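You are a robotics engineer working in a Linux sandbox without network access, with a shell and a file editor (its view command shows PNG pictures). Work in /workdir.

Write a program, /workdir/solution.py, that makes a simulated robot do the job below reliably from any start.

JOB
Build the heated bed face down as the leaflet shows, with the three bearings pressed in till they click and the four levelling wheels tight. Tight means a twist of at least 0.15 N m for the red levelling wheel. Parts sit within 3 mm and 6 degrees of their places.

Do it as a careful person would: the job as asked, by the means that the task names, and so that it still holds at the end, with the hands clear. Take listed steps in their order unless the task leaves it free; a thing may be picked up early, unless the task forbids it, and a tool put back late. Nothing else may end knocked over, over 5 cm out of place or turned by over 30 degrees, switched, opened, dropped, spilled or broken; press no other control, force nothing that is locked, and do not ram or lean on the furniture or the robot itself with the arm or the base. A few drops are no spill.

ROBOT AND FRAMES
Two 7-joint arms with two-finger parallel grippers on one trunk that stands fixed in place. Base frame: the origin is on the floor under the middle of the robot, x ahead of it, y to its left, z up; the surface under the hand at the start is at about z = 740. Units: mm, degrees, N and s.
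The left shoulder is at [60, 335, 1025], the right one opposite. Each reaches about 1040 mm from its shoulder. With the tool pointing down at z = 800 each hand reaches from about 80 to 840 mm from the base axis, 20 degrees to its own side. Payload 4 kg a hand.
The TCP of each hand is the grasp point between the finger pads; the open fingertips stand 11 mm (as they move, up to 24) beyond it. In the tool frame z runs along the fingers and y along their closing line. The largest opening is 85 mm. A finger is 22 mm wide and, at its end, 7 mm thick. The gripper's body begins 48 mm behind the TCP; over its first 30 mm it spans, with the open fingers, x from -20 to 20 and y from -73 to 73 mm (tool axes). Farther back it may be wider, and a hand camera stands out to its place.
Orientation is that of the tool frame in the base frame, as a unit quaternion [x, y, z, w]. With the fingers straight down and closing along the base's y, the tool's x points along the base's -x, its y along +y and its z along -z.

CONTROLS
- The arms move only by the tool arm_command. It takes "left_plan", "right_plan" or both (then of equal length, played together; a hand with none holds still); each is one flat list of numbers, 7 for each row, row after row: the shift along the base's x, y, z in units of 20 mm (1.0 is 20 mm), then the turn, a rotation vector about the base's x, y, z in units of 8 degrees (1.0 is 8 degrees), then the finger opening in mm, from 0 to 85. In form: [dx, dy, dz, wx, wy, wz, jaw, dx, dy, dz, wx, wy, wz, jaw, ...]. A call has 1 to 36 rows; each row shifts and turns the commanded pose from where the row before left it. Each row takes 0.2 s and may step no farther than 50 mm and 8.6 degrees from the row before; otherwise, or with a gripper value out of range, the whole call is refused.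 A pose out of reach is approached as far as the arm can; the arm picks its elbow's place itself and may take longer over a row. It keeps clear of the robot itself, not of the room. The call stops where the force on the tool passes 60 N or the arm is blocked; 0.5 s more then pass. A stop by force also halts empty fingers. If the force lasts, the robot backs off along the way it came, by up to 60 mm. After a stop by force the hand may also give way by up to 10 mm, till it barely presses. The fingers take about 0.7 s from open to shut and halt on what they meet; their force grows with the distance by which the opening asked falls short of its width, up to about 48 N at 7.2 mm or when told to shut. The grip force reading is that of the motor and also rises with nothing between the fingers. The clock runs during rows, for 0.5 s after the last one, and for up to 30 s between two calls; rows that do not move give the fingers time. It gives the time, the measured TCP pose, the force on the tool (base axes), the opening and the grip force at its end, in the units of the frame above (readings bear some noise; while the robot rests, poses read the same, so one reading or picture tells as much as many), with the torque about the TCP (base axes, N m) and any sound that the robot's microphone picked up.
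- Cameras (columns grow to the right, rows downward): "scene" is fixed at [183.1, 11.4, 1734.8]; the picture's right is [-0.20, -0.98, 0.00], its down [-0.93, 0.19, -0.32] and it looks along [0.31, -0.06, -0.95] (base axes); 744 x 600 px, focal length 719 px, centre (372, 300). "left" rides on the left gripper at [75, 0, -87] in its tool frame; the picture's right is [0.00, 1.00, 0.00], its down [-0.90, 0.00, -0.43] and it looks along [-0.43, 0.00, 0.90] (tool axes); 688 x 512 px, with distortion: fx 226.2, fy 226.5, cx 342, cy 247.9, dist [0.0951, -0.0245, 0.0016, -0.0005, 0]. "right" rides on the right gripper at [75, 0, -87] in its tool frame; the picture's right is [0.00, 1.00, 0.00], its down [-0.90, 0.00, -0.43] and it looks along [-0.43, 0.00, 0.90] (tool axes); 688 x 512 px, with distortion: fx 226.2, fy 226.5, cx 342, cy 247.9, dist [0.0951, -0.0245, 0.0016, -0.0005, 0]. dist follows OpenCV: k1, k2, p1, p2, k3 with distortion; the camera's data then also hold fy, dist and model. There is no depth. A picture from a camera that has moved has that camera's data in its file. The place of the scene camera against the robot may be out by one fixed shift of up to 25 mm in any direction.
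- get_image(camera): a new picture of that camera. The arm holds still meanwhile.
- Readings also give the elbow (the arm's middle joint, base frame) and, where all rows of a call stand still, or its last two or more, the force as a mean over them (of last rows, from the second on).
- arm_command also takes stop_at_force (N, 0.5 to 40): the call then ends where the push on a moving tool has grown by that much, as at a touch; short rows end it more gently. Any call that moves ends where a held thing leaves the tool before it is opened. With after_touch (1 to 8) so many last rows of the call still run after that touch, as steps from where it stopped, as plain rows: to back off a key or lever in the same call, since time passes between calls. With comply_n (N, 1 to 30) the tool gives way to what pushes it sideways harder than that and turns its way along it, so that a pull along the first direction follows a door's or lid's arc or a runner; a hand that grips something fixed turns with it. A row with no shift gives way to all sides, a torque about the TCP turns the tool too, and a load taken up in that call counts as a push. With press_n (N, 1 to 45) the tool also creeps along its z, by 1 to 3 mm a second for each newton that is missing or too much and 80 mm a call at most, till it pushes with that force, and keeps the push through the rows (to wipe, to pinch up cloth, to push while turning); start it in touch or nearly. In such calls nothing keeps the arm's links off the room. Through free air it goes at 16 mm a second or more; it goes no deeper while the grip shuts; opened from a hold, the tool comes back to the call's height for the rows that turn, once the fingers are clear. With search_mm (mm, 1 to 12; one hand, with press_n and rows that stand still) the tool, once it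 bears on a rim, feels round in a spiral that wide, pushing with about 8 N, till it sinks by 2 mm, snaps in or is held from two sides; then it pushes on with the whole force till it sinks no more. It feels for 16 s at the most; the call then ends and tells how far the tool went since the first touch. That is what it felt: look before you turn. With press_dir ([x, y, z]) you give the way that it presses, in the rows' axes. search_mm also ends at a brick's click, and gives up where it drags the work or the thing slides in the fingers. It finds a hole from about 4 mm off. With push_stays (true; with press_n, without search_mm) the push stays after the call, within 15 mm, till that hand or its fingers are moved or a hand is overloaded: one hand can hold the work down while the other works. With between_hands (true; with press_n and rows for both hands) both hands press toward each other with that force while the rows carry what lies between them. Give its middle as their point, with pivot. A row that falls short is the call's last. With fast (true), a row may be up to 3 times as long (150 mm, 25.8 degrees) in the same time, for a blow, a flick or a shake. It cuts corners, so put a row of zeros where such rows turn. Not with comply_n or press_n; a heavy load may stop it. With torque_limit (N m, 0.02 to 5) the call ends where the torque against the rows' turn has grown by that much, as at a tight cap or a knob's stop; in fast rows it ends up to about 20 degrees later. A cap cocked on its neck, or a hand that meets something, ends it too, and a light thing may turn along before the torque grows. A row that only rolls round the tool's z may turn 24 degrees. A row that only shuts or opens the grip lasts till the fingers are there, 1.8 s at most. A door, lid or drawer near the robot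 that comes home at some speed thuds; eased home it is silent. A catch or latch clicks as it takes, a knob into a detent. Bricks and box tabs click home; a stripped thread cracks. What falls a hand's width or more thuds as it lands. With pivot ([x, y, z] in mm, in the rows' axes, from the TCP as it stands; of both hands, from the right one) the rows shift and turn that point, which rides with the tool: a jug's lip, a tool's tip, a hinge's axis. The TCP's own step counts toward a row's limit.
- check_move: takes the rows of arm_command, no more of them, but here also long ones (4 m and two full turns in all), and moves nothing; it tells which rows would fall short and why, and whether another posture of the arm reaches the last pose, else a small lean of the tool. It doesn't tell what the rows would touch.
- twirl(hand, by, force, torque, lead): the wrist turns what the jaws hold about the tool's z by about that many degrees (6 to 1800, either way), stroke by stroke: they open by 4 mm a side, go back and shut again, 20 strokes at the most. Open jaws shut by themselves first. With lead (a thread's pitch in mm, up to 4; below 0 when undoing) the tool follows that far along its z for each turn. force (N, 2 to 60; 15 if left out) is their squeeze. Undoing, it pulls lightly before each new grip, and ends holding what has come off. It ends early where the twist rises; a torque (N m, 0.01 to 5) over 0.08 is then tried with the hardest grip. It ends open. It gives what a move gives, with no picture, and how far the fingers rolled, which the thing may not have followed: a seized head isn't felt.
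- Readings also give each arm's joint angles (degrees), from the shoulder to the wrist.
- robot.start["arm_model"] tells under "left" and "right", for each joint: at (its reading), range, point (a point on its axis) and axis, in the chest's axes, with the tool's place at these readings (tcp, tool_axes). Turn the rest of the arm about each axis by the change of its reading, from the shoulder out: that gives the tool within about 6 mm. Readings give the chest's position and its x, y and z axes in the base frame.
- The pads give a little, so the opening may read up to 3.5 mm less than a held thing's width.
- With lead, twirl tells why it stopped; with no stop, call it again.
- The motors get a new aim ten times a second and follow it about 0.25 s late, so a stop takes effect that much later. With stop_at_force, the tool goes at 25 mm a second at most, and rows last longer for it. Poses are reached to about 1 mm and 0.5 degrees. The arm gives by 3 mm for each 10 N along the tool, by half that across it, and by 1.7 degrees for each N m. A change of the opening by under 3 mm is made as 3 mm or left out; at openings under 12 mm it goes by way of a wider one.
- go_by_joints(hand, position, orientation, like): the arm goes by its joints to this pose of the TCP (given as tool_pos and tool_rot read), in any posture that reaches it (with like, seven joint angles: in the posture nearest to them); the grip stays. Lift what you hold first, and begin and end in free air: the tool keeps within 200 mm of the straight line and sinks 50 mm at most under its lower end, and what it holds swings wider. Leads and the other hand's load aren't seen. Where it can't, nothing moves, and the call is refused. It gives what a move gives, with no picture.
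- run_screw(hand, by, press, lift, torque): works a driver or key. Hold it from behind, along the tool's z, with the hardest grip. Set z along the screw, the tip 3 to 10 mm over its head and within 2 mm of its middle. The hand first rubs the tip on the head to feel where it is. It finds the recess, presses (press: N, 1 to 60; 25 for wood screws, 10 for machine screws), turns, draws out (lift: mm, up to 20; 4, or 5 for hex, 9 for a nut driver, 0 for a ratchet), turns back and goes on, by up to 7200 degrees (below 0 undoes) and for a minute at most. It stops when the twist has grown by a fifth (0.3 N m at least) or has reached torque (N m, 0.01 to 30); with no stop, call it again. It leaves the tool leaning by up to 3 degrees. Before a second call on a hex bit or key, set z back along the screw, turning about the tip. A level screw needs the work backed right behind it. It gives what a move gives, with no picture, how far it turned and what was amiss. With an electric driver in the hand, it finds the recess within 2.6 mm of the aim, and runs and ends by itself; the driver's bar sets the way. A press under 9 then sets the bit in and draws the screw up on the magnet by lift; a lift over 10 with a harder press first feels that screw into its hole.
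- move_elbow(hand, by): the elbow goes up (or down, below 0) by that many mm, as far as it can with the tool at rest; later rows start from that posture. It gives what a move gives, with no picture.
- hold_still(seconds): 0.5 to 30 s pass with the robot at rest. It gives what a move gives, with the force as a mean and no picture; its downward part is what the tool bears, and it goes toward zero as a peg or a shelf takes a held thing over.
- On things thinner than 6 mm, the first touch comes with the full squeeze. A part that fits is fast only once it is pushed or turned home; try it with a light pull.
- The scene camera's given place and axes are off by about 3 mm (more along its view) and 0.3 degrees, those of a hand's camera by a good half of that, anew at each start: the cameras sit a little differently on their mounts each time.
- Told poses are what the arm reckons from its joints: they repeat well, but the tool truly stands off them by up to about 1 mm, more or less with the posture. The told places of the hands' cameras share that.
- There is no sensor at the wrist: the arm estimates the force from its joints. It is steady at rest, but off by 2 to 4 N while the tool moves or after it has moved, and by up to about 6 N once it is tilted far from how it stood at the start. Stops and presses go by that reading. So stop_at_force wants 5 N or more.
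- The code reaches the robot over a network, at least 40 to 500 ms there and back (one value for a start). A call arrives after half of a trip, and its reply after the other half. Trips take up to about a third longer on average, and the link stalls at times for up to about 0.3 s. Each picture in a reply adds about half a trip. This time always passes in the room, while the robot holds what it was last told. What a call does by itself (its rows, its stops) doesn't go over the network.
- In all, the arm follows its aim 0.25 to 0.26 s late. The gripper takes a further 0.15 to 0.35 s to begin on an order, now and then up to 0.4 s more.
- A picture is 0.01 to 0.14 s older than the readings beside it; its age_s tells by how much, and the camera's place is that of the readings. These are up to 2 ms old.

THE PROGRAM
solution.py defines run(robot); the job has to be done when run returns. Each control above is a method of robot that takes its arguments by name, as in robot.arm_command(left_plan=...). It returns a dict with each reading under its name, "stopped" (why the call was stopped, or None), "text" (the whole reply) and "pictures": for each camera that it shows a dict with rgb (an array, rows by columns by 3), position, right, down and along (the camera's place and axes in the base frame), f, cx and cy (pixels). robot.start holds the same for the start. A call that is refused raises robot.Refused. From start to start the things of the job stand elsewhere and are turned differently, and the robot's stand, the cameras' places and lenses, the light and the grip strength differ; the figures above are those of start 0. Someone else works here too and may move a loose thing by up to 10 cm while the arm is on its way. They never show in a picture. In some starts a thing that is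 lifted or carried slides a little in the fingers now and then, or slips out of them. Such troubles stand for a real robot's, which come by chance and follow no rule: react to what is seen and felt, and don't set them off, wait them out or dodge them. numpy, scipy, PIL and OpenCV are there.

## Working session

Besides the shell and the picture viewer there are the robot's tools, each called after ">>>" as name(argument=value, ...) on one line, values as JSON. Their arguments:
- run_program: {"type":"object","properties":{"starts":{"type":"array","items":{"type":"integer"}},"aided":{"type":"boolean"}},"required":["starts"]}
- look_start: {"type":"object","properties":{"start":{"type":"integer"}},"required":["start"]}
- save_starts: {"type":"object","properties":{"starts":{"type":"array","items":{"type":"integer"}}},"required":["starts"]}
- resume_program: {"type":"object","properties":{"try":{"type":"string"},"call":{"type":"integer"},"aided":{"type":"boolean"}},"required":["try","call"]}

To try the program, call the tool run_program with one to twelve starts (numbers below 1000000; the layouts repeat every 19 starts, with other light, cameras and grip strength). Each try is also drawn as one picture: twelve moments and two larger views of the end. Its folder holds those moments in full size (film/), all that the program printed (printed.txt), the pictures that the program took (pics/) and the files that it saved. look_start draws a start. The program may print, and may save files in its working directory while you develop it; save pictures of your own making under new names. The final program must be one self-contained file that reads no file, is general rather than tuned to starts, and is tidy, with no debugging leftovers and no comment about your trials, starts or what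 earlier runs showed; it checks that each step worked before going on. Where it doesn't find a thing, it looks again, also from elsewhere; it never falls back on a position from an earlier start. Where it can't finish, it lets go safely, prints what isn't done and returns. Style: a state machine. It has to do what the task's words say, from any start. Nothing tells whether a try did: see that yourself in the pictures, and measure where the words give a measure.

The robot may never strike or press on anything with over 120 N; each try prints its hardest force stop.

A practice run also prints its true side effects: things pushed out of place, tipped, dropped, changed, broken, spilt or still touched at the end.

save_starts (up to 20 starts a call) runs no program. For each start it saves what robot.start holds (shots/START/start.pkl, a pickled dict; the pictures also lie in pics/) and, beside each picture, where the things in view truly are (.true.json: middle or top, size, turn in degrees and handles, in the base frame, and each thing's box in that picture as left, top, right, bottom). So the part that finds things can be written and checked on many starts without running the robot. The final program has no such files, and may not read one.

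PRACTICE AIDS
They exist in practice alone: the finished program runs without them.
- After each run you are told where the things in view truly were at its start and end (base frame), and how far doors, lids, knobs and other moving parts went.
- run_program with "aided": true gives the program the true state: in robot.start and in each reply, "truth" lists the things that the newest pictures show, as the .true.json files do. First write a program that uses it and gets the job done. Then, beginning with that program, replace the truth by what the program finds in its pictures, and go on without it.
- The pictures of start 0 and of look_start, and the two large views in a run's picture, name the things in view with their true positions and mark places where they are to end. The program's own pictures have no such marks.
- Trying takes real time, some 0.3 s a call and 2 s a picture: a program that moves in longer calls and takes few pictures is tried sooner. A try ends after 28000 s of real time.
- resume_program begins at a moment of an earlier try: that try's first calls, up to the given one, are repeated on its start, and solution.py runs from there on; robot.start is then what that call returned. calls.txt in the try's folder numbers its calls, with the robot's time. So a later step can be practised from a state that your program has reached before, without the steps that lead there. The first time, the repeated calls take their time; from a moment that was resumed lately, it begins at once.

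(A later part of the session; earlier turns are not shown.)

View /workdir/tmp/a.png

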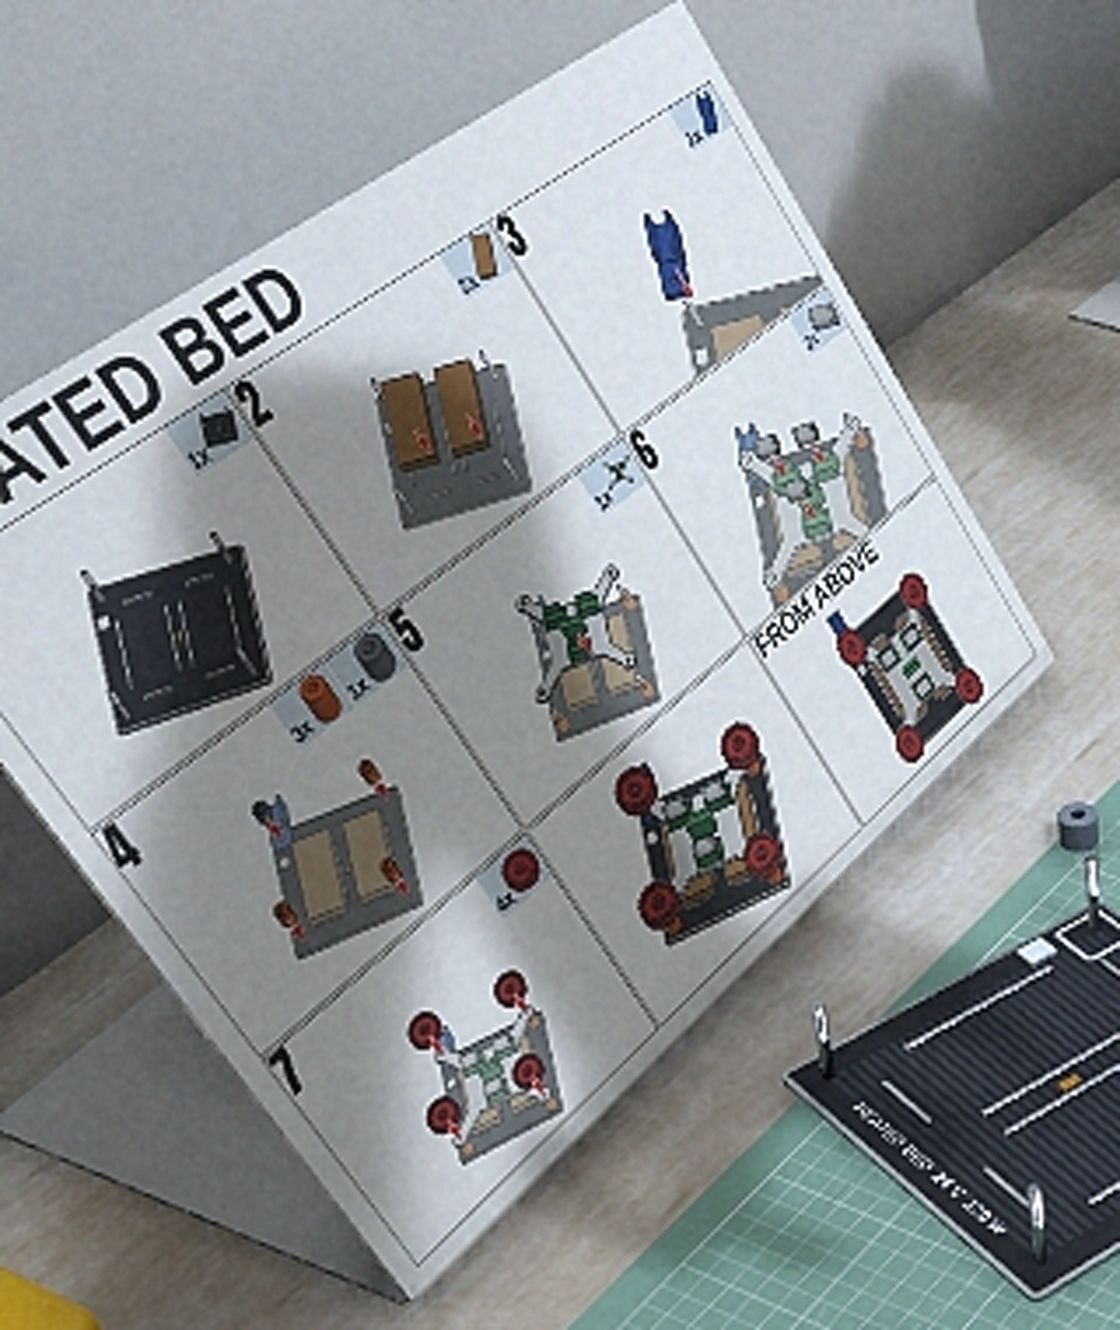

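```bash
cd /workdir; mkdir -p dev; cat > dev/geo.py <<'EOF'
import json, pickle, numpy as np, cv2
def loadpic(path):
    d=json.load(open(path.replace('.png','.json')))
    d={k:(np.array(v,float) if isinstance(v,list) else v) for k,v in d.items()}
    d['rgb']=cv2.imread(path)[:,:,::-1].copy()
    return d
def camR(p):
    return np.array([p['right'],p['down'],p['along']],float)
def project(p,P):
    P=np.asarray(P,float)
    c=(P-p['position'])@camR(p).T
    x=c[...,0]/c[...,2]; y=c[...,1]/c[...,2]
    if 'dist' in p:
        k1,k2,p1,p2,k3=p['dist']; r2=x*x+y*y
        s=1+k1*r2+k2*r2*r2+k3*r2**3
        x,y=x*s+2*p1*x*y+p2*(r2+2*x*x), y*s+p1*(r2+2*y*y)+2*p2*x*y
    return np.stack([p['cx']+p['f']*x,p['cy']+p.get('fy',p['f'])*y],-1)
def ray(p,uv):
    uv=np.asarray(uv,float)
    xd=(uv[...,0]-p['cx'])/p['f']; yd=(uv[...,1]-p['cy'])/p.get('fy',p['f'])
    x,y=xd,yd
    if 'dist' in p:
        k1,k2,p1,p2,k3=p['dist']
        for _ in range(20):
            r2=x*x+y*y; s=1+k1*r2+k2*r2*r2+k3*r2**3
            x,y=(xd-2*p1*x*y-p2*(r2+2*x*x))/s,(yd-p1*(r2+2*y*y)-2*p2*x*y)/s
    return np.stack([x,y,np.ones_like(x)],-1)@camR(p)
def onz(p,uv,z):
    r=ray(p,uv); t=(z-p['position'][2])/r[...,2]
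    return p['position']+r*t[...,None]
def planeview(p,o,ex,ey,w,h,s):
    """picture of the plane through o; ex = right, ey = down; w,h in mm; s px per mm"""
    u=(np.arange(int(w*s))+.5)/s-w/2; v=(np.arange(int(h*s))+.5)/s-h/2
    U,V=np.meshgrid(u,v)
    P=np.asarray(o,float)+U[...,None]*np.asarray(ex,float)+V[...,None]*np.asarray(ey,float)
    uv=project(p,P).astype(np.float32)
    return cv2.remap(p['rgb'],uv[...,0],uv[...,1],cv2.INTER_CUBIC)
def save(name,rgb): cv2.imwrite(name,np.ascontiguousarray(rgb[:,:,::-1]))
EOF
python3 -c "
import sys; sys.path.insert(0,'dev')
from geo import *
p=loadpic('shots/0/pics/000_scene.png')
print(onz(p,[[190,153],[423,129]],740))
p=loadpic('shots/3/pics/000_scene.png')
a=onz(p,[[117,371],[301,188]],740); print(a)
# top corner: same lateral coordinate as the right foot corner
e=(a[1]-a[0]);print(np.linalg.norm(e)); e/=np.linalg.norm(e)
r=ray(p,[195,0]); t=(a[1]-p['position'])@e/(r@e); top=p['position']+t*r; print(top, top-a[1])
for i in range(19):
    pass
"

```

```text
[[ 805.202397    174.61578146  740.        ]
 [ 773.69886043 -192.58202553  740.        ]]
[[ 797.00521831  255.19918846  740.        ]
 [ 815.59420123 -174.63279592  740.        ]]
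430.23375633268404
[ 967.28439153 -168.07263647 1004.94924781] [151.6901903    6.56015946 264.94924781]
```

View /workdir/tmp/m3.png

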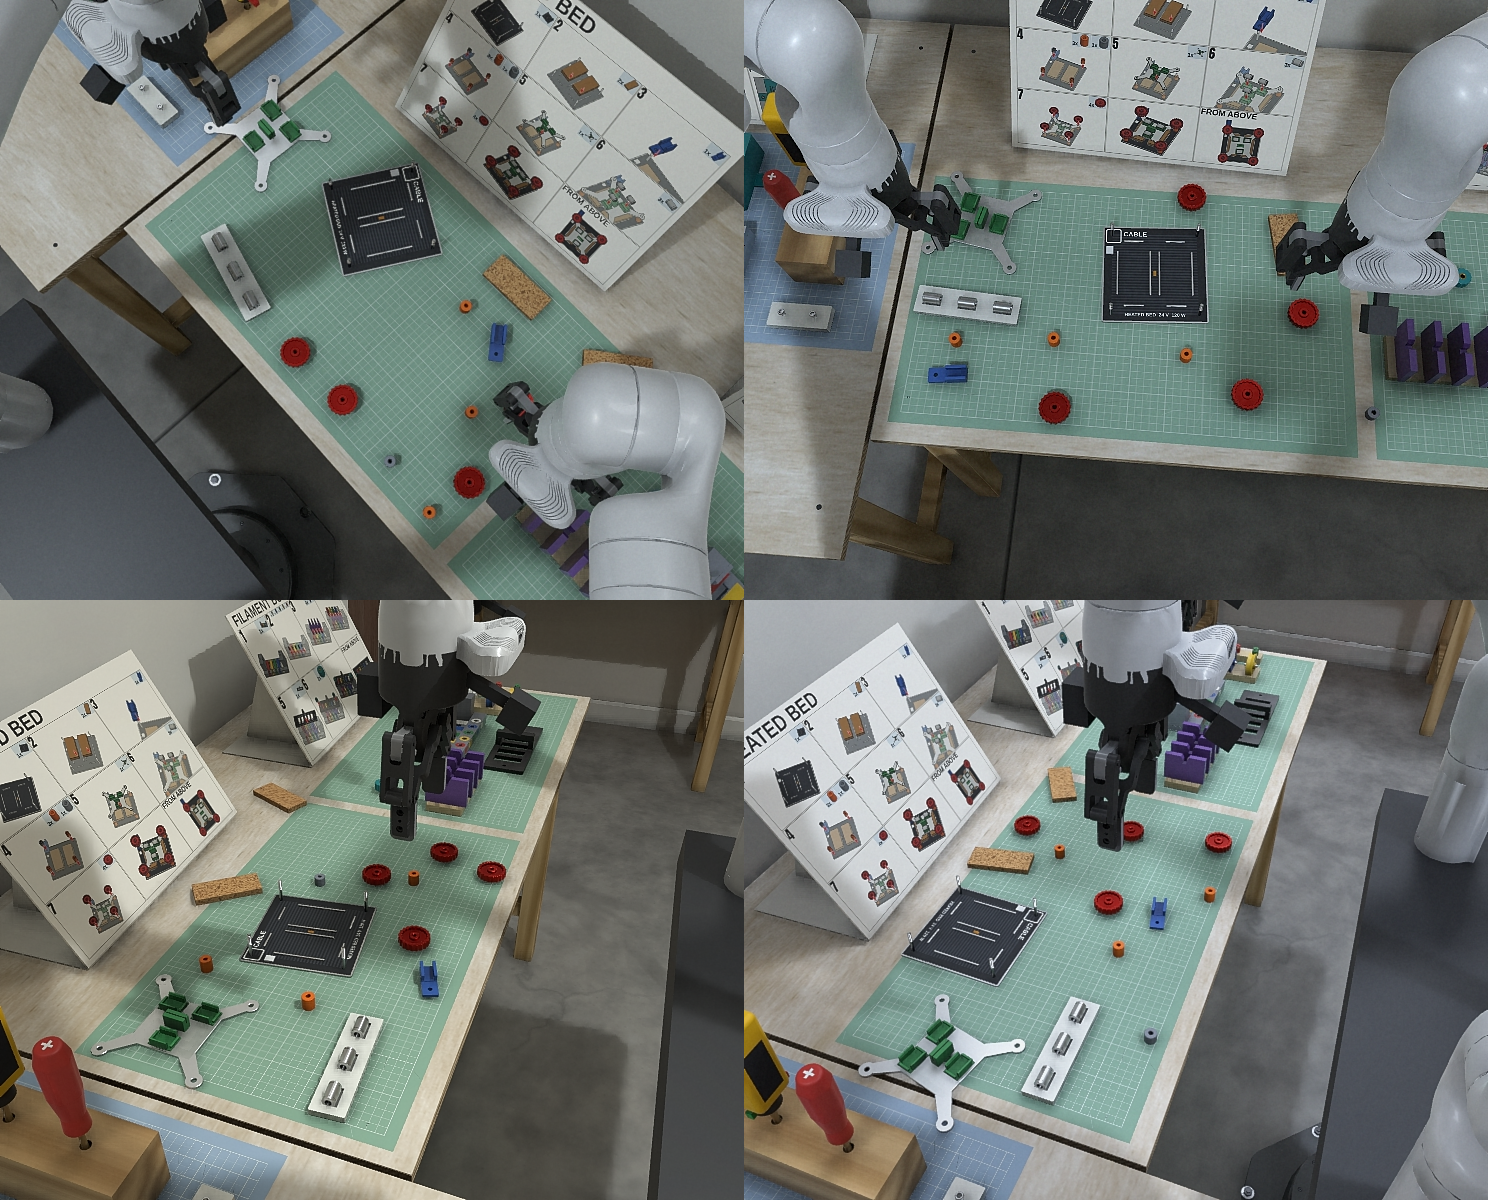

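```bash
cd /workdir; cat > dev/mini.py <<'EOF'
import numpy as np, cv2, json, pickle
from scipy.spatial.transform import Rotation as Rot
DOWN=Rot.from_quat([0,1,0,0])
def down(yaw): return Rot.from_euler('z',yaw,degrees=True)*DOWN
class H:
    def __init__(s,robot,name):
        s.r=robot; s.n=name; s.take(robot.start); s.jaw=85
    def take(s,d):
        s.d=d; s.p=np.array(d[s.n+'_tool_pos'],float); s.R=Rot.from_quat(d[s.n+'_tool_rot'])
    def go(s,p=None,R=None,jaw=None,step=45,extra=0,**kw):
        p=s.p if p is None else np.array(p,float); R=s.R if R is None else R
        if jaw is not None: s.jaw=jaw
        dp=p-s.p; w=(R*s.R.inv()).as_rotvec(degrees=True)
        n=int(max(1,np.ceil(np.linalg.norm(dp)/step),np.ceil(np.linalg.norm(w)/8.3)))
        rows=[list(dp/n/20)+list(w/n/8)+[s.jaw]]*n+[[0]*6+[s.jaw]]*extra
        while rows:
            d=s.r.arm_command(**{s.n+'_plan':[float(x) for r in rows[:36] for x in r]},**kw); rows=rows[36:]
            s.take(d)
            if d['stopped']: break
        print(s.n,'t',d['time'],'aim',p.round(1),'err',(s.p-p).round(2),(s.R*R.inv()).as_rotvec(degrees=True).round(2),'F',d[s.n+'_force'],'w',d[s.n+'_grip_width'],d[s.n+'_grip_force'],'stop',d['stopped'],list(d.get('pictures',{})),'J',d[s.n+'_joint angles'])
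        return d
def things(d,name):
    return [t for t in d['truth'] if t['name']==name]
EOF
cat dev/mini.py > solution.py; cat >> solution.py <<'EOF'
def run(robot):
    print(type(robot.start['truth']), [a for a in dir(robot) if not a.startswith('_')])
    L=H(robot,'left'); Rr=H(robot,'right')
    Rr.go([420,-380,1050])
    a=np.array([797,255,740.]); b=np.array([815.6,-174.6,740.]); up=np.array([151.7,6.6,265]); 
    n=np.cross(b-a,up); n/=np.linalg.norm(n)
    if n[0]>0: n=-n
    R=Rot.from_euler('y',-60,degrees=True)*DOWN
    cam=R.apply([75,0,-87])
    first=True
    for v in (0.74,0.45,0.2):
        for u in (0.17,0.5,0.83):
            c=a+(b-a)*u+up*v+n*135
            d=L.go(c-cam,R)
            if first: print(d['text']); print(d.keys()); first=False
            d=robot.get_image(camera='left')
    print(d['text'])
    L.go([600,100,1000],DOWN)
    for p in ([656,79],[662,307],[448,242],[423,4],[553,-62],[663,-148]):
        L.go([p[0]+60,p[1],900],DOWN); robot.get_image(camera='left')
        L.go([p[0]+50,p[1],815],DOWN); robot.get_image(camera='left')
        L.go([p[0]+60,p[1],900],DOWN)
EOF
```

```text
(no output)
```

>>> run_program(starts=[3], aided=true)

```text
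start 3: the program ran to its end; ended at 59 s after 50 calls; force stops 0; side effects: none; picture: runs/003_start3/film.png
truly, at the start (base frame, mm): heated bed plate middle [656.0, 79.0, 759.0], turned 161.0 degrees; cork pad middle [663.0, -148.0, 745.0], turned -93.0 degrees; cork pad middle [729.0, -214.0, 745.0], turned -97.0 degrees; cable bracket middle [423.0, 4.0, 748.0], turned 162.0 degrees; short spacer middle [732.0, -46.0, 747.0], turned -4.0 degrees; long spacer middle [627.0, -86.0, 749.0], turned -53.0 degrees; long spacer middle [437.0, -109.0, 749.0], turned 166.0 degrees; long spacer middle [498.0, -208.0, 749.0], turned 63.0 degrees; bed carriage middle [662.0, 307.0, 751.0], turned 33.0 degrees; red levelling wheel middle [633.0, -301.0, 747.0], turned -131.0 degrees; red levelling wheel middle [553.0, -62.0, 747.0], turned -52.0 degrees; red levelling wheel middle [473.0, 101.0, 747.0], turned -150.0 degrees; red levelling wheel middle [399.0, -158.0, 747.0], turned -89.0 degrees; linear bearing middle [448.0, 292.0, 752.0], turned -91.0 degrees; linear bearing middle [448.0, 242.0, 752.0], turned -91.0 degrees; linear bearing middle [447.0, 192.0, 752.0], turned -91.0 degrees
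truly, at the end (base frame, mm): heated bed plate middle [656.0, 79.0, 759.0], turned 161.0 degrees; cork pad middle [663.0, -148.0, 745.0], turned -93.0 degrees; cork pad middle [729.0, -214.0, 745.0], turned -97.0 degrees; cable bracket middle [423.0, 4.0, 748.0], turned 162.0 degrees; short spacer middle [732.0, -46.0, 747.0], turned -4.0 degrees; long spacer middle [627.0, -86.0, 749.0], turned -53.0 degrees; long spacer middle [437.0, -109.0, 749.0], turned 166.0 degrees; long spacer middle [498.0, -208.0, 749.0], turned 63.0 degrees; bed carriage middle [662.0, 307.0, 751.0], turned 33.0 degrees; red levelling wheel middle [633.0, -301.0, 747.0], turned -131.0 degrees; red levelling wheel middle [553.0, -62.0, 747.0], turned -52.0 degrees; red levelling wheel middle [473.0, 101.0, 747.0], turned -150.0 degrees; red levelling wheel middle [399.0, -158.0, 747.0], turned -89.0 degrees; linear bearing middle [448.0, 292.0, 752.0], turned -91.0 degrees; linear bearing middle [448.0, 242.0, 752.0], turned -91.0 degrees; linear bearing middle [447.0, 192.0, 752.0], turned -91.0 degrees
18.1, 68.2, -19.7, 18.3, 18.2, 94.5, 155.6]
left t 33.7 aim [722. 307. 900.] err [ 0.2 -0.5 -0.5] [-0.23  0.11 -0.11] F [-1.6, -1.1, -2.7] w 85.2 0.0 stop None [] J [-4.7, 58.5, -21.6, 41.0, 18.3, 82.8, 170.7]
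left t 35.1 aim [712. 307. 815.] err [0.5 0.5 0.2] [ 0.46 -0.34  0.  ] F [0.1, 1.8, 1.7] w 85.2 0.1 stop None [] J [-5.0, 60.3, -18.8, 52.9, 17.9, 68.7, 168.9]
left t 36.5 aim [722. 307. 900.] err [0.1 0.7 0.3] [0.   0.11 0.  ] F [-1.6, 1.0, 0.4] w 85.2 0.0 stop None [] J [-4.2, 58.2, -19.9, 41.1, 16.9, 82.7, 171.2]
left t 38.5 aim [508. 242. 900.] err [ 0.  -0.1 -1.1] [0. 0. 0.] F [-0.9, 0.4, -1.0] w 85.2 0.0 stop None [] J [-12.9, 34.1, -36.8, 96.3, 23.5, 57.5, 148.0]
left t 40.1 aim [498. 242. 815.] err [-0.3 -0.3  0.2] [0.   0.23 0.  ] F [0.5, 0.9, -1.2] w 85.2 0.0 stop None [] J [-10.0, 40.6, -32.3, 103.5, 29.6, 44.7, 142.3]
left t 41.5 aim [508. 242. 900.] err [0.4 0.4 0.5] [ 0.   -0.23  0.  ] F [0.8, 1.0, -1.5] w 85.2 0.1 stop None [] J [-13.5, 34.1, -37.7, 96.3, 24.0, 57.6, 147.5]
left t 44.1 aim [483.   4. 900.] err [0.1 1.6 0.3] [ 0.   -0.23  0.  ] F [-1.7, 0.6, -1.5] w 85.2 0.1 stop None [] J [18.3, 42.3, -34.7, 79.9, 25.1, 65.3, 123.5]
left t 45.6 aim [473.   4. 815.] err [-0.5 -0.8 -0.5] [0.23 0.46 0.  ] F [-0.9, 0.2, 1.2] w 85.2 0.0 stop None [] J [20.1, 48.4, -31.9, 86.1, 28.9, 54.3, 119.4]
left t 47.8 aim [483.   4. 900.] err [ 0.8 -0.4 -0.6] [-0.46  0.    0.  ] F [-1.2, 0.9, 0.3] w 85.2 0.0 stop None [] J [17.9, 42.7, -35.4, 79.7, 25.3, 65.3, 123.4]
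left t 50.1 aim [613. -62. 900.] err [0.  0.1 0.9] [ 0.34 -0.23  0.11] F [-0.3, 1.5, -1.8] w 85.2 0.1 stop None [] J [27.8, 62.8, -31.6, 33.6, 28.2, 87.9, 135.2]
left t 52.3 aim [603. -62. 815.] err [-0.3 -0.8  0.9] [0.   0.11 0.11] F [-0.8, 0.0, -1.3] w 85.2 0.0 stop None [] J [26.0, 65.3, -30.9, 45.2, 28.8, 75.1, 131.7]
left t 53.9 aim [613. -62. 900.] err [-0.9 -0.4 -0.1] [-0.34 -0.23 -0.34] F [-0.5, 1.5, -0.8] w 85.2 0.1 stop None [] J [27.4, 62.4, -31.5, 34.8, 27.6, 86.8, 135.6]
left t 55.7 aim [ 723. -148.  900.] err [-82.5  64.5  -1. ] [-0.23 -0.11 -0.34] F [-1.1, 0.4, -3.0] w 85.2 0.1 stop None [] J [34.9, 75.1, -27.6, 2.4, 27.3, 102.6, 144.3]
left t 57.2 aim [ 713. -148.  815.] err [-71.3  63.9  81.2] [-0.34 -0.23 -0.23] F [-1.2, -0.8, 0.2] w 85.2 0.1 stop None [] J [35.2, 75.8, -27.6, 1.2, 27.3, 102.9, 144.6]
left t 58.5 aim [ 723. -148.  900.] err [-80.7  62.5  -3.6] [-0.34 -0.34 -0.34] F [-1.1, -0.8, -1.3] w 85.2 0.1 stop None [] J [35.2, 75.8, -27.5, 1.2, 27.3, 102.6, 144.5]
```

```bash
cd /workdir; ls runs/003_start3 runs/003_start3/pics | tr '\n' ' '; head -c 5000 runs/003_start3/printed.txt; head -5 runs/003_start3/calls.txt | cut -c1-300
```

```text
runs/003_start3: calls.txt film film.png pics printed.txt solution.py  runs/003_start3/pics: 000_left.json 000_left.png 000_right.json 000_right.png 000_scene.json 000_scene.png 003_left.json 003_left.png 006_left.json 006_left.png 008_left.json 008_left.png 011_left.json 011_left.png 013_left.json 013_left.png 015_left.json 015_left.png 018_left.json 018_left.png 020_left.json 020_left.png 022_left.json 022_left.png 026_left.json 026_left.png 028_left.json 028_left.png 032_left.json 032_left.png 034_left.json 034_left.png 038_left.json 038_left.png 040_left.json 040_left.png 044_left.json 044_left.png 046_left.json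 046_left.png 050_left.json 050_left.png 052_left.json 052_left.png 056_left.json 056_left.png 058_left.json 058_left.png <class 'list'> ['Refused', 'start']
right t 1.6 aim [ 420. -380. 1050.] err [-0.7 -0.1  0.3] [ 0.23 -0.23  0.11] F [0.6, 1.6, -0.4] w 85.2 0.0 stop None [] J [-53.6, 15.0, -57.2, 95.7, 12.7, 76.1, 174.4]
left t 4.6 aim [ 908.2  181.8 1024.7] err [ 0.96 -0.49  1.73] [ 0. -0.  0.] F [0.1, 0.1, -2.1] w 85.2 0.0 stop None [] J [14.2, 47.8, 0.0, 65.8, 60.1, 14.1, 113.3]
time: 4.6
left_tool_pos: [909.2, 181.3, 1026.4]
left_tool_rot: [0.0, 0.866, 0.0, 0.5]
left_force: [0.1, 0.1, -2.1]
left_ft_torque: [-0.11, -0.24, -0.18]
left_grip_width: 85.2
left_grip_force: 0.0
left_joint angles: [14.2, 47.8, 0.0, 65.8, 60.1, 14.1, 113.3]
left_elbow: [364.2, 259.1, 1306.9]
right_tool_pos: [419.3, -380.4, 1050.0]
right_tool_rot: [0.0, 1.0, 0.0, 0.0]
right_force: [0.2, -0.6, -0.6]
right_ft_torque: [0.16, -0.09, -0.07]
right_grip_width: 85.2
right_grip_force: 0.2
right_joint angles: [-53.2, 15.1, -57.0, 95.6, 13.0, 76.3, 174.0]
right_elbow: [115.9, -419.0, 1432.0]
left joints allow a turn about the tool's z of: [70.0, -360.0]
chest position: [-0.1, -0.3, 1024.8]
chest axes: [[1.0, 0.0, 0.0001], [0.0, 1.0, 0.0002], [-0.0001, -0.0002, 1.0]]
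dict_keys(['stopped', 'text', 'time', 'left_tool_pos', 'left_tool_rot', 'left_force', 'left_ft_torque', 'left_grip_width', 'left_grip_force', 'left_joint angles', 'left_elbow', 'right_tool_pos', 'right_tool_rot', 'right_force', 'right_ft_torque', 'right_grip_width', 'right_grip_force', 'right_joint angles', 'right_elbow', "left joints allow a turn about the tool's z of", 'chest position', 'chest axes', 'truth', 'pictures'])
left t 6.4 aim [ 914.4   40.  1024.7] err [-0.78  0.18 -1.97] [ 0.14 -0.    0.21] F [-0.5, 0.3, -1.7] w 85.2 0.1 stop None [] J [25.8, 56.3, -1.3, 48.5, 55.2, 29.1, 115.5]
left t 8.7 aim [ 920.5 -101.8 1024.7] err [-1.92 19.95 -0.77] [-0.04 -0.1  -0.16] F [0.0, 0.7, -2.7] w 85.2 0.0 stop None [] J [34.7, 77.6, -9.1, 1.1, 47.1, 52.9, 135.7]
left t 12.7 aim [864.2 179.9 947.8] err [-0.25  0.23  0.58] [-0.04 -0.1  -0.16] F [0.2, 0.3, -1.2] w 85.2 0.1 stop None [] J [40.4, 55.8, 47.6, 82.5, 54.9, -14.4, 89.0]
left t 14.5 aim [870.4  38.1 947.8] err [0.11 1.1  0.18] [ 0.04 -0.1   0.16] F [-0.3, 1.0, -1.8] w 85.2 0.0 stop None [] J [38.4, 56.3, 22.0, 66.2, 60.6, 13.5, 91.0]
left t 16.4 aim [ 876.5 -103.7  947.8] err [ 0.18 -0.84 -0.12] [0.14 0.16 0.21] F [-0.4, 1.6, -2.5] w 85.2 0.1 stop None [] J [39.7, 69.5, 5.5, 33.0, 51.2, 38.4, 109.7]
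left t 19.1 aim [826.3 178.2 881.6] err [ 0.18 -0.52  1.93] [-0.38 -0.   -0.48] F [-1.0, 1.2, -0.3] w 85.2 0.1 stop None [] J [51.1, 69.4, 66.2, 92.5, 41.8, -30.4, 84.5]
left t 20.9 aim [832.5  36.5 881.6] err [ 0.04  0.35 -0.57] [0.2  0.25 0.11] F [-0.2, 3.0, -1.3] w 85.2 0.1 stop None [] J [53.4, 65.2, 48.0, 76.7, 54.5, -2.3, 76.2]
left t 22.8 aim [ 838.6 -105.3  881.6] err [ 0.3   0.61 -1.07] [-0.07 -0.    0.36] F [-0.8, 1.3, -3.5] w 85.2 0.0 stop None [] J [47.6, 69.2, 20.6, 49.0, 52.0, 27.7, 92.0]
taken
left t 25.6 aim [ 600.  100. 1000.] err [-0.5 -0.9  0.5] [-0.69 -0.34 -0.23] F [0.6, 0.9, -0.5] w 85.2 0.1 stop None [] J [12.8, 42.2, -23.2, 55.8, 15.0, 83.9, 148.4]
left t 28.0 aim [716.  79. 900.] err [-0.9  1.   0.2] [ 0.46  0.23 -0.11] F [-1.0, 0.3, -0.3] w 85.2 0.1 stop None [] J [18.5, 68.7, -19.5, 17.2, 18.6, 95.4, 156.0]
left t 30.3 aim [706.  79. 815.] err [ 0.3 -0.3 -1.6] [-0.11  0.    0.11] F [-0.6, 1.1, -1.1] w 85.2 0.1 stop None [] J [16.1, 68.1, -19.8, 35.3, 18.7, 78.5, 152.3]
left t 31.7 aim [716.  79. 900.] err [-0.6 -0.3  1. ] [-0.23  0.    0.11] F [0.3, 0.8, -1.3] w 85.2 0.1 stop None [] J [18.1, 68.2, -19.7, 18.3, 18.2, 94.5, 155.6]
left t 33.7 aim [722. 307. 900.] err [ 0.2 -0.5 -0.5] [-0.23  0.11 -0.11] F [-1.6, -1.1, -2.7] w 85.2 0.0 stop None [] J [-4.7, 58.5, -21.6, 41.0, 18.3, 82.8, 170.7]
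left t 35.1 aim [712. 307. 815.] err [0.5 0.5 0.2] [ 0.46 -0.34  0.  ] F [0.1, 1.8, 1.7] w 85.2 0.1 stop None [] J [-5.0, 60.3, -18.8, 52.9, 17.9, 68.7, 168.9]
left t 36.5 aim [722. 307. 900.] err [0.1 0.7 0.3] [0.   0.11 0.  ] F [-1.6, 1.0, 0.4] w 85.2 0.0 stop None [] J [-4.2, 58.2, -19.9, 41.1, 16.9, 82.7, 171.2]
left t 38.5 aim [508. 242. 900.] err [ 0.  -0.1 -1.1] [0. 0. 0.] F [-0.9, 0.4, -1.0] w 85.2 0.0 stop None [] J [-12.9, 34.1, -36.8, 96.3, 23.5, 57.5, 148.0]
left t 40.1 aim [498. 242. 815.] err [-0.3 -0.3  0.2] [0.   0.23 0.  ] F [0.5, 0.9, -1.2] w 85.2 0.0 stop None [] J [-10.0, 40.6, -32.3, 103.5, 29.6, 44.7, 142.3]
left t 41.5 aim [508. 242. 900.] err [0.4 0.4 0.5] [ 0.   -0.23  0.  ] F [0.8, 1.0, -1.5] w 85.2 0.1 stop None [] J [-13.5, 34.1, -37.7, 96.3, 24.0, 57.6, 147.5]
left t 44.1 aim [483.   4. 900.] err [0.1 1.6 0.3] [ 0.   -0.23  0.  ] F [-1.7, 0.6, -1.5] w 85.2 0.1 stop None [] J [18.3, 42.3, -34.7, 79.9, 25.1, 65.3, 123.5]
left t 45.6 aim [473.   4. 815.] err [-0.5 -0.8 -0.5] [0.23 0.46 0.  ] F [-0.9, 0.2, 1.2] w 85.2 0.0 stop None [] J [20.1, 48.4, -31.9, 86.1, 28.9, 54.3, 119.4]
left t 47.8 aim [483.   4. 900.] err [ 0.8 -0.4 -0.6] [-0.46  0.    0.  ] F [-1.2, 0.9, 0.3] w 85.2 0.0 stop None [] J [17.9, 42.1 1.6 s arm_command
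2 4.6 s arm_command
3 4.8 s get_image
4 6.4 s arm_command
5 6.6 s get_image
```

```bash
cd /workdir; python3 -c "
import sys; sys.path.insert(0,'dev')
from geo import *
a=np.array([797,255,740.]); b=np.array([815.6,-174.6,740.]); up=np.array([151.7,6.6,265])
ex=(b-a)/np.linalg.norm(b-a); ey=-up/np.linalg.norm(up)
fs=['003','006','008','011','013','015','018','020','022']; k=0; rows=[]
for v in (0.74,0.45,0.17):
    r=[]
    for u in (0.17,0.5,0.83):
        p=loadpic(f'runs/003_start3/pics/{fs[k]}_left.png'); k+=1
        r.append(planeview(p,a+(b-a)*u+up*v,ex,ey,150,100,4))
    rows.append(np.hstack(r))
save('tmp/a.png',np.vstack(rows))
"
```

```text
(no output)
```

View /workdir/tmp/a.png

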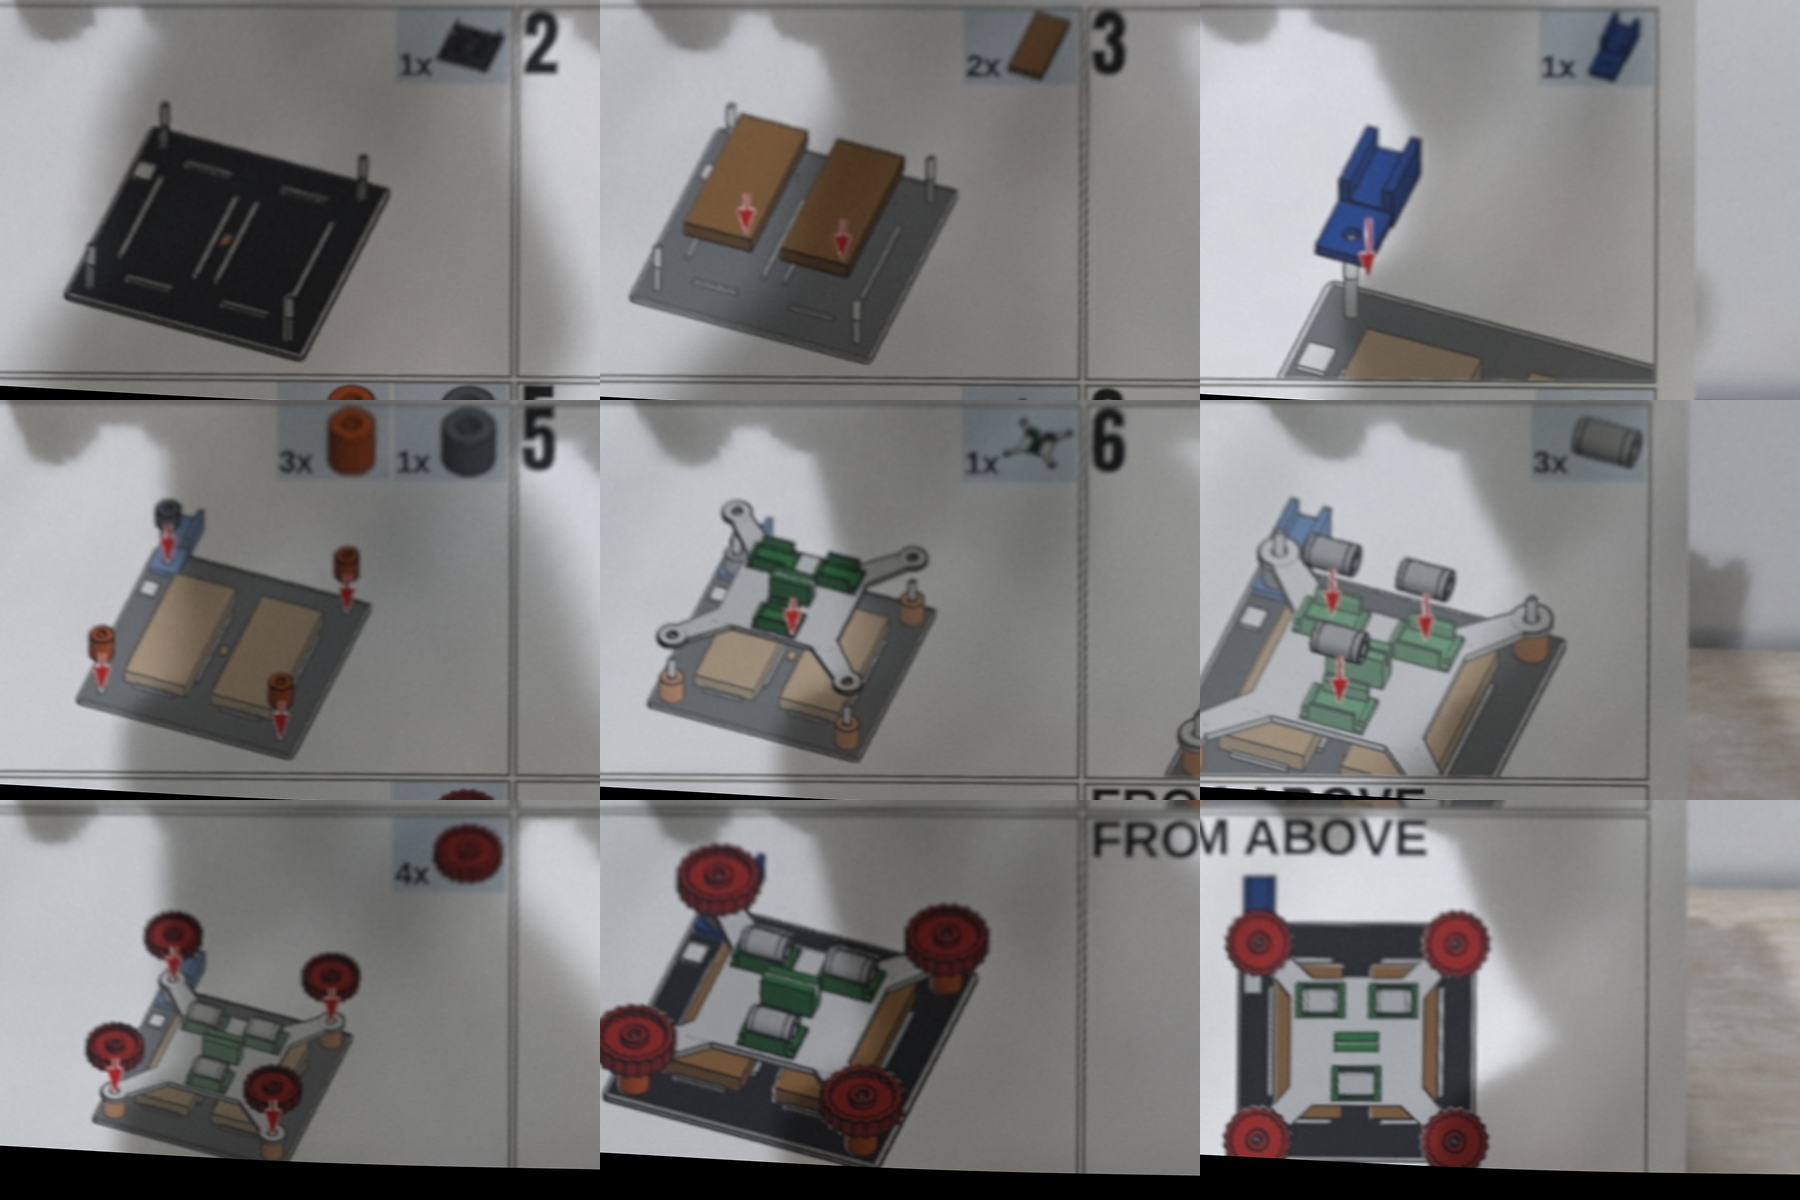

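```bash
cd /workdir; python3 -c "
import sys; sys.path.insert(0,'dev')
from geo import *
ims=[cv2.imread(f'runs/003_start3/pics/{f}_left.png') for f in ['026','028','034','040']]
cv2.imwrite('tmp/a.png',np.vstack([np.hstack(ims[:2]),np.hstack(ims[2:])]))
ims=[cv2.resize(cv2.imread(f'runs/003_start3/pics/{f}_left.png')[20:260,190:500],None,fx=2.4,fy=2.4,interpolation=cv2.INTER_CUBIC) for f in ['046','052','034','040']]
cv2.imwrite('tmp/b.png',np.vstack([np.hstack(ims[:2]),np.hstack(ims[2:])]))
"
```

```text
(no output)
```

View /workdir/tmp/a.png

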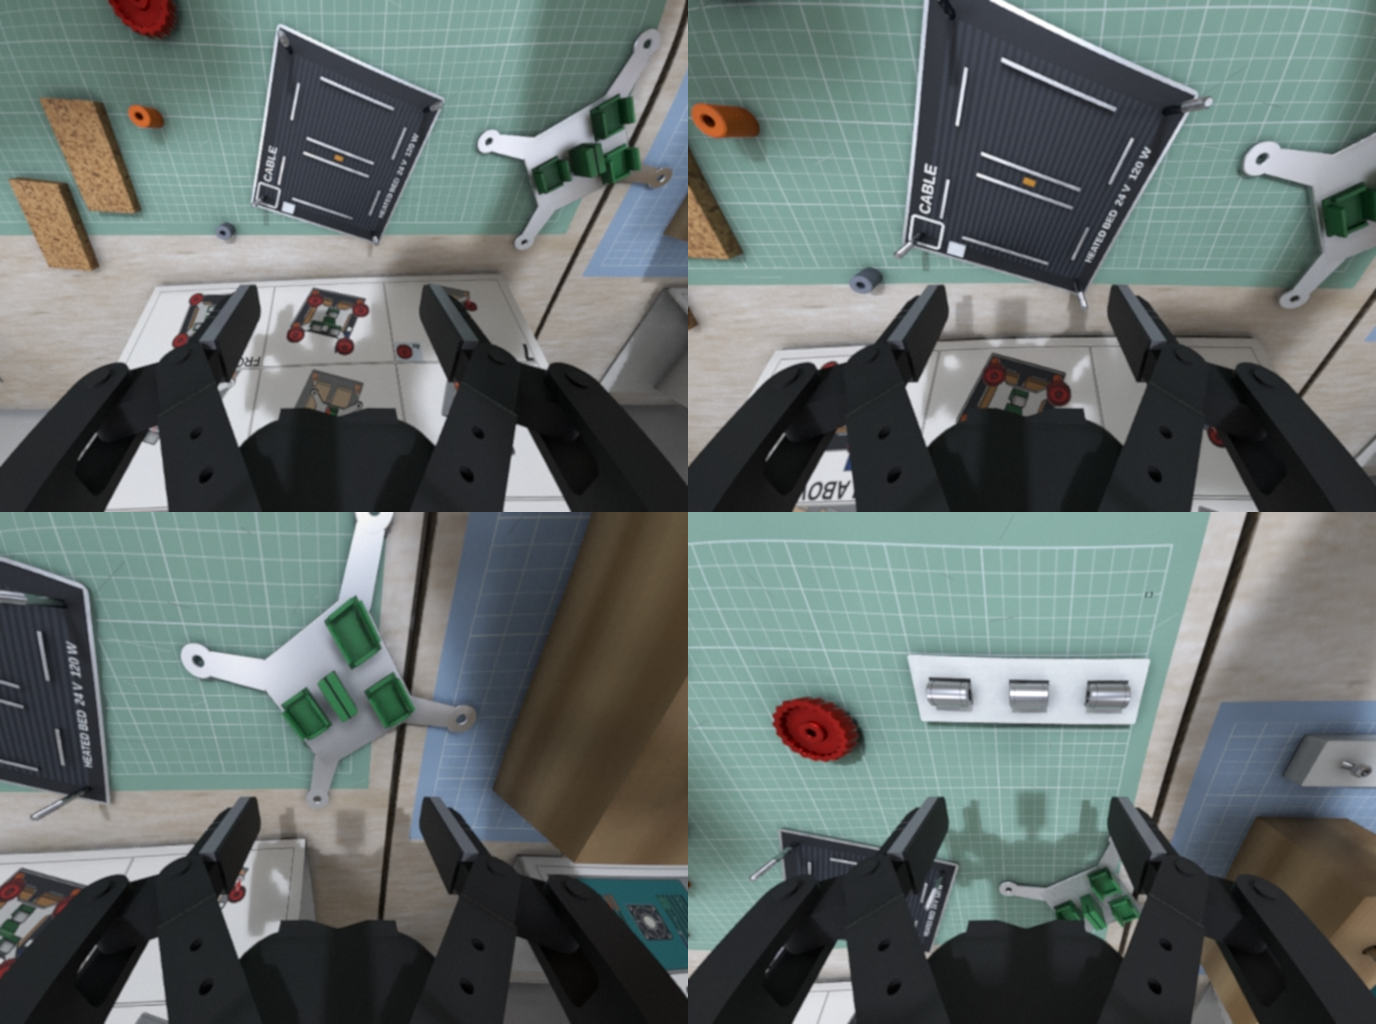

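View /workdir/tmp/b.png

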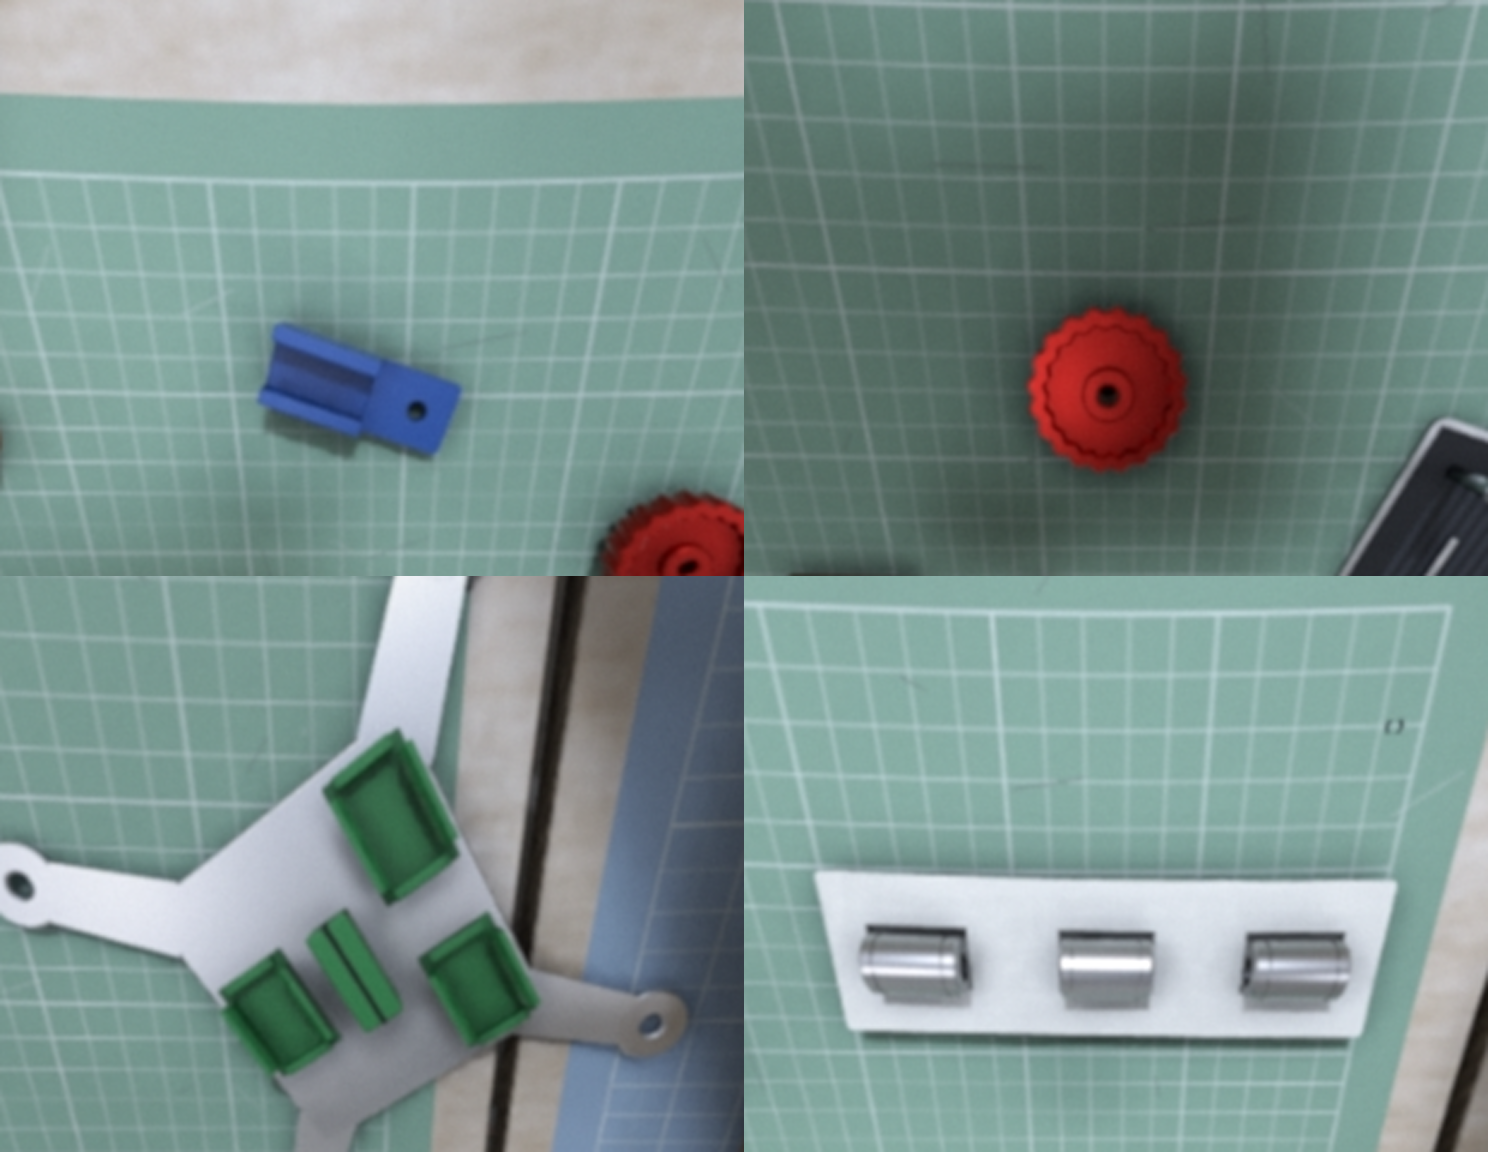

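```bash
cd /workdir; cat >> dev/geo.py <<'EOF'
def topview(p,c,yaw,z,w,h,s,grid=10):
    a=np.radians(yaw); ex=np.array([np.cos(a),np.sin(a),0]); ey=np.array([np.sin(a),-np.cos(a),0])
    im=planeview(p,[c[0],c[1],z],ex,ey,w,h,s).copy()
    if grid:
        for x in np.arange(-(w//2//grid)*grid,w/2,grid):
            for y in np.arange(-(h//2//grid)*grid,h/2,grid):
                cv2.circle(im,(int((x+w/2)*s),int((y+h/2)*s)),2 if x and y else 3,(255,0,255) if x and y else (255,255,0),-1)
    return im
EOF
python3 -c "
import sys; sys.path.insert(0,'dev')
from geo import *
a=topview(loadpic('runs/003_start3/pics/026_left.png'),[656,79],161,743,170,170,5)
b=topview(loadpic('runs/003_start3/pics/032_left.png'),[662,307],33,743,170,170,5)
save('tmp/a.png',np.hstack([a,b]))
"
```

```text
(no output)
```

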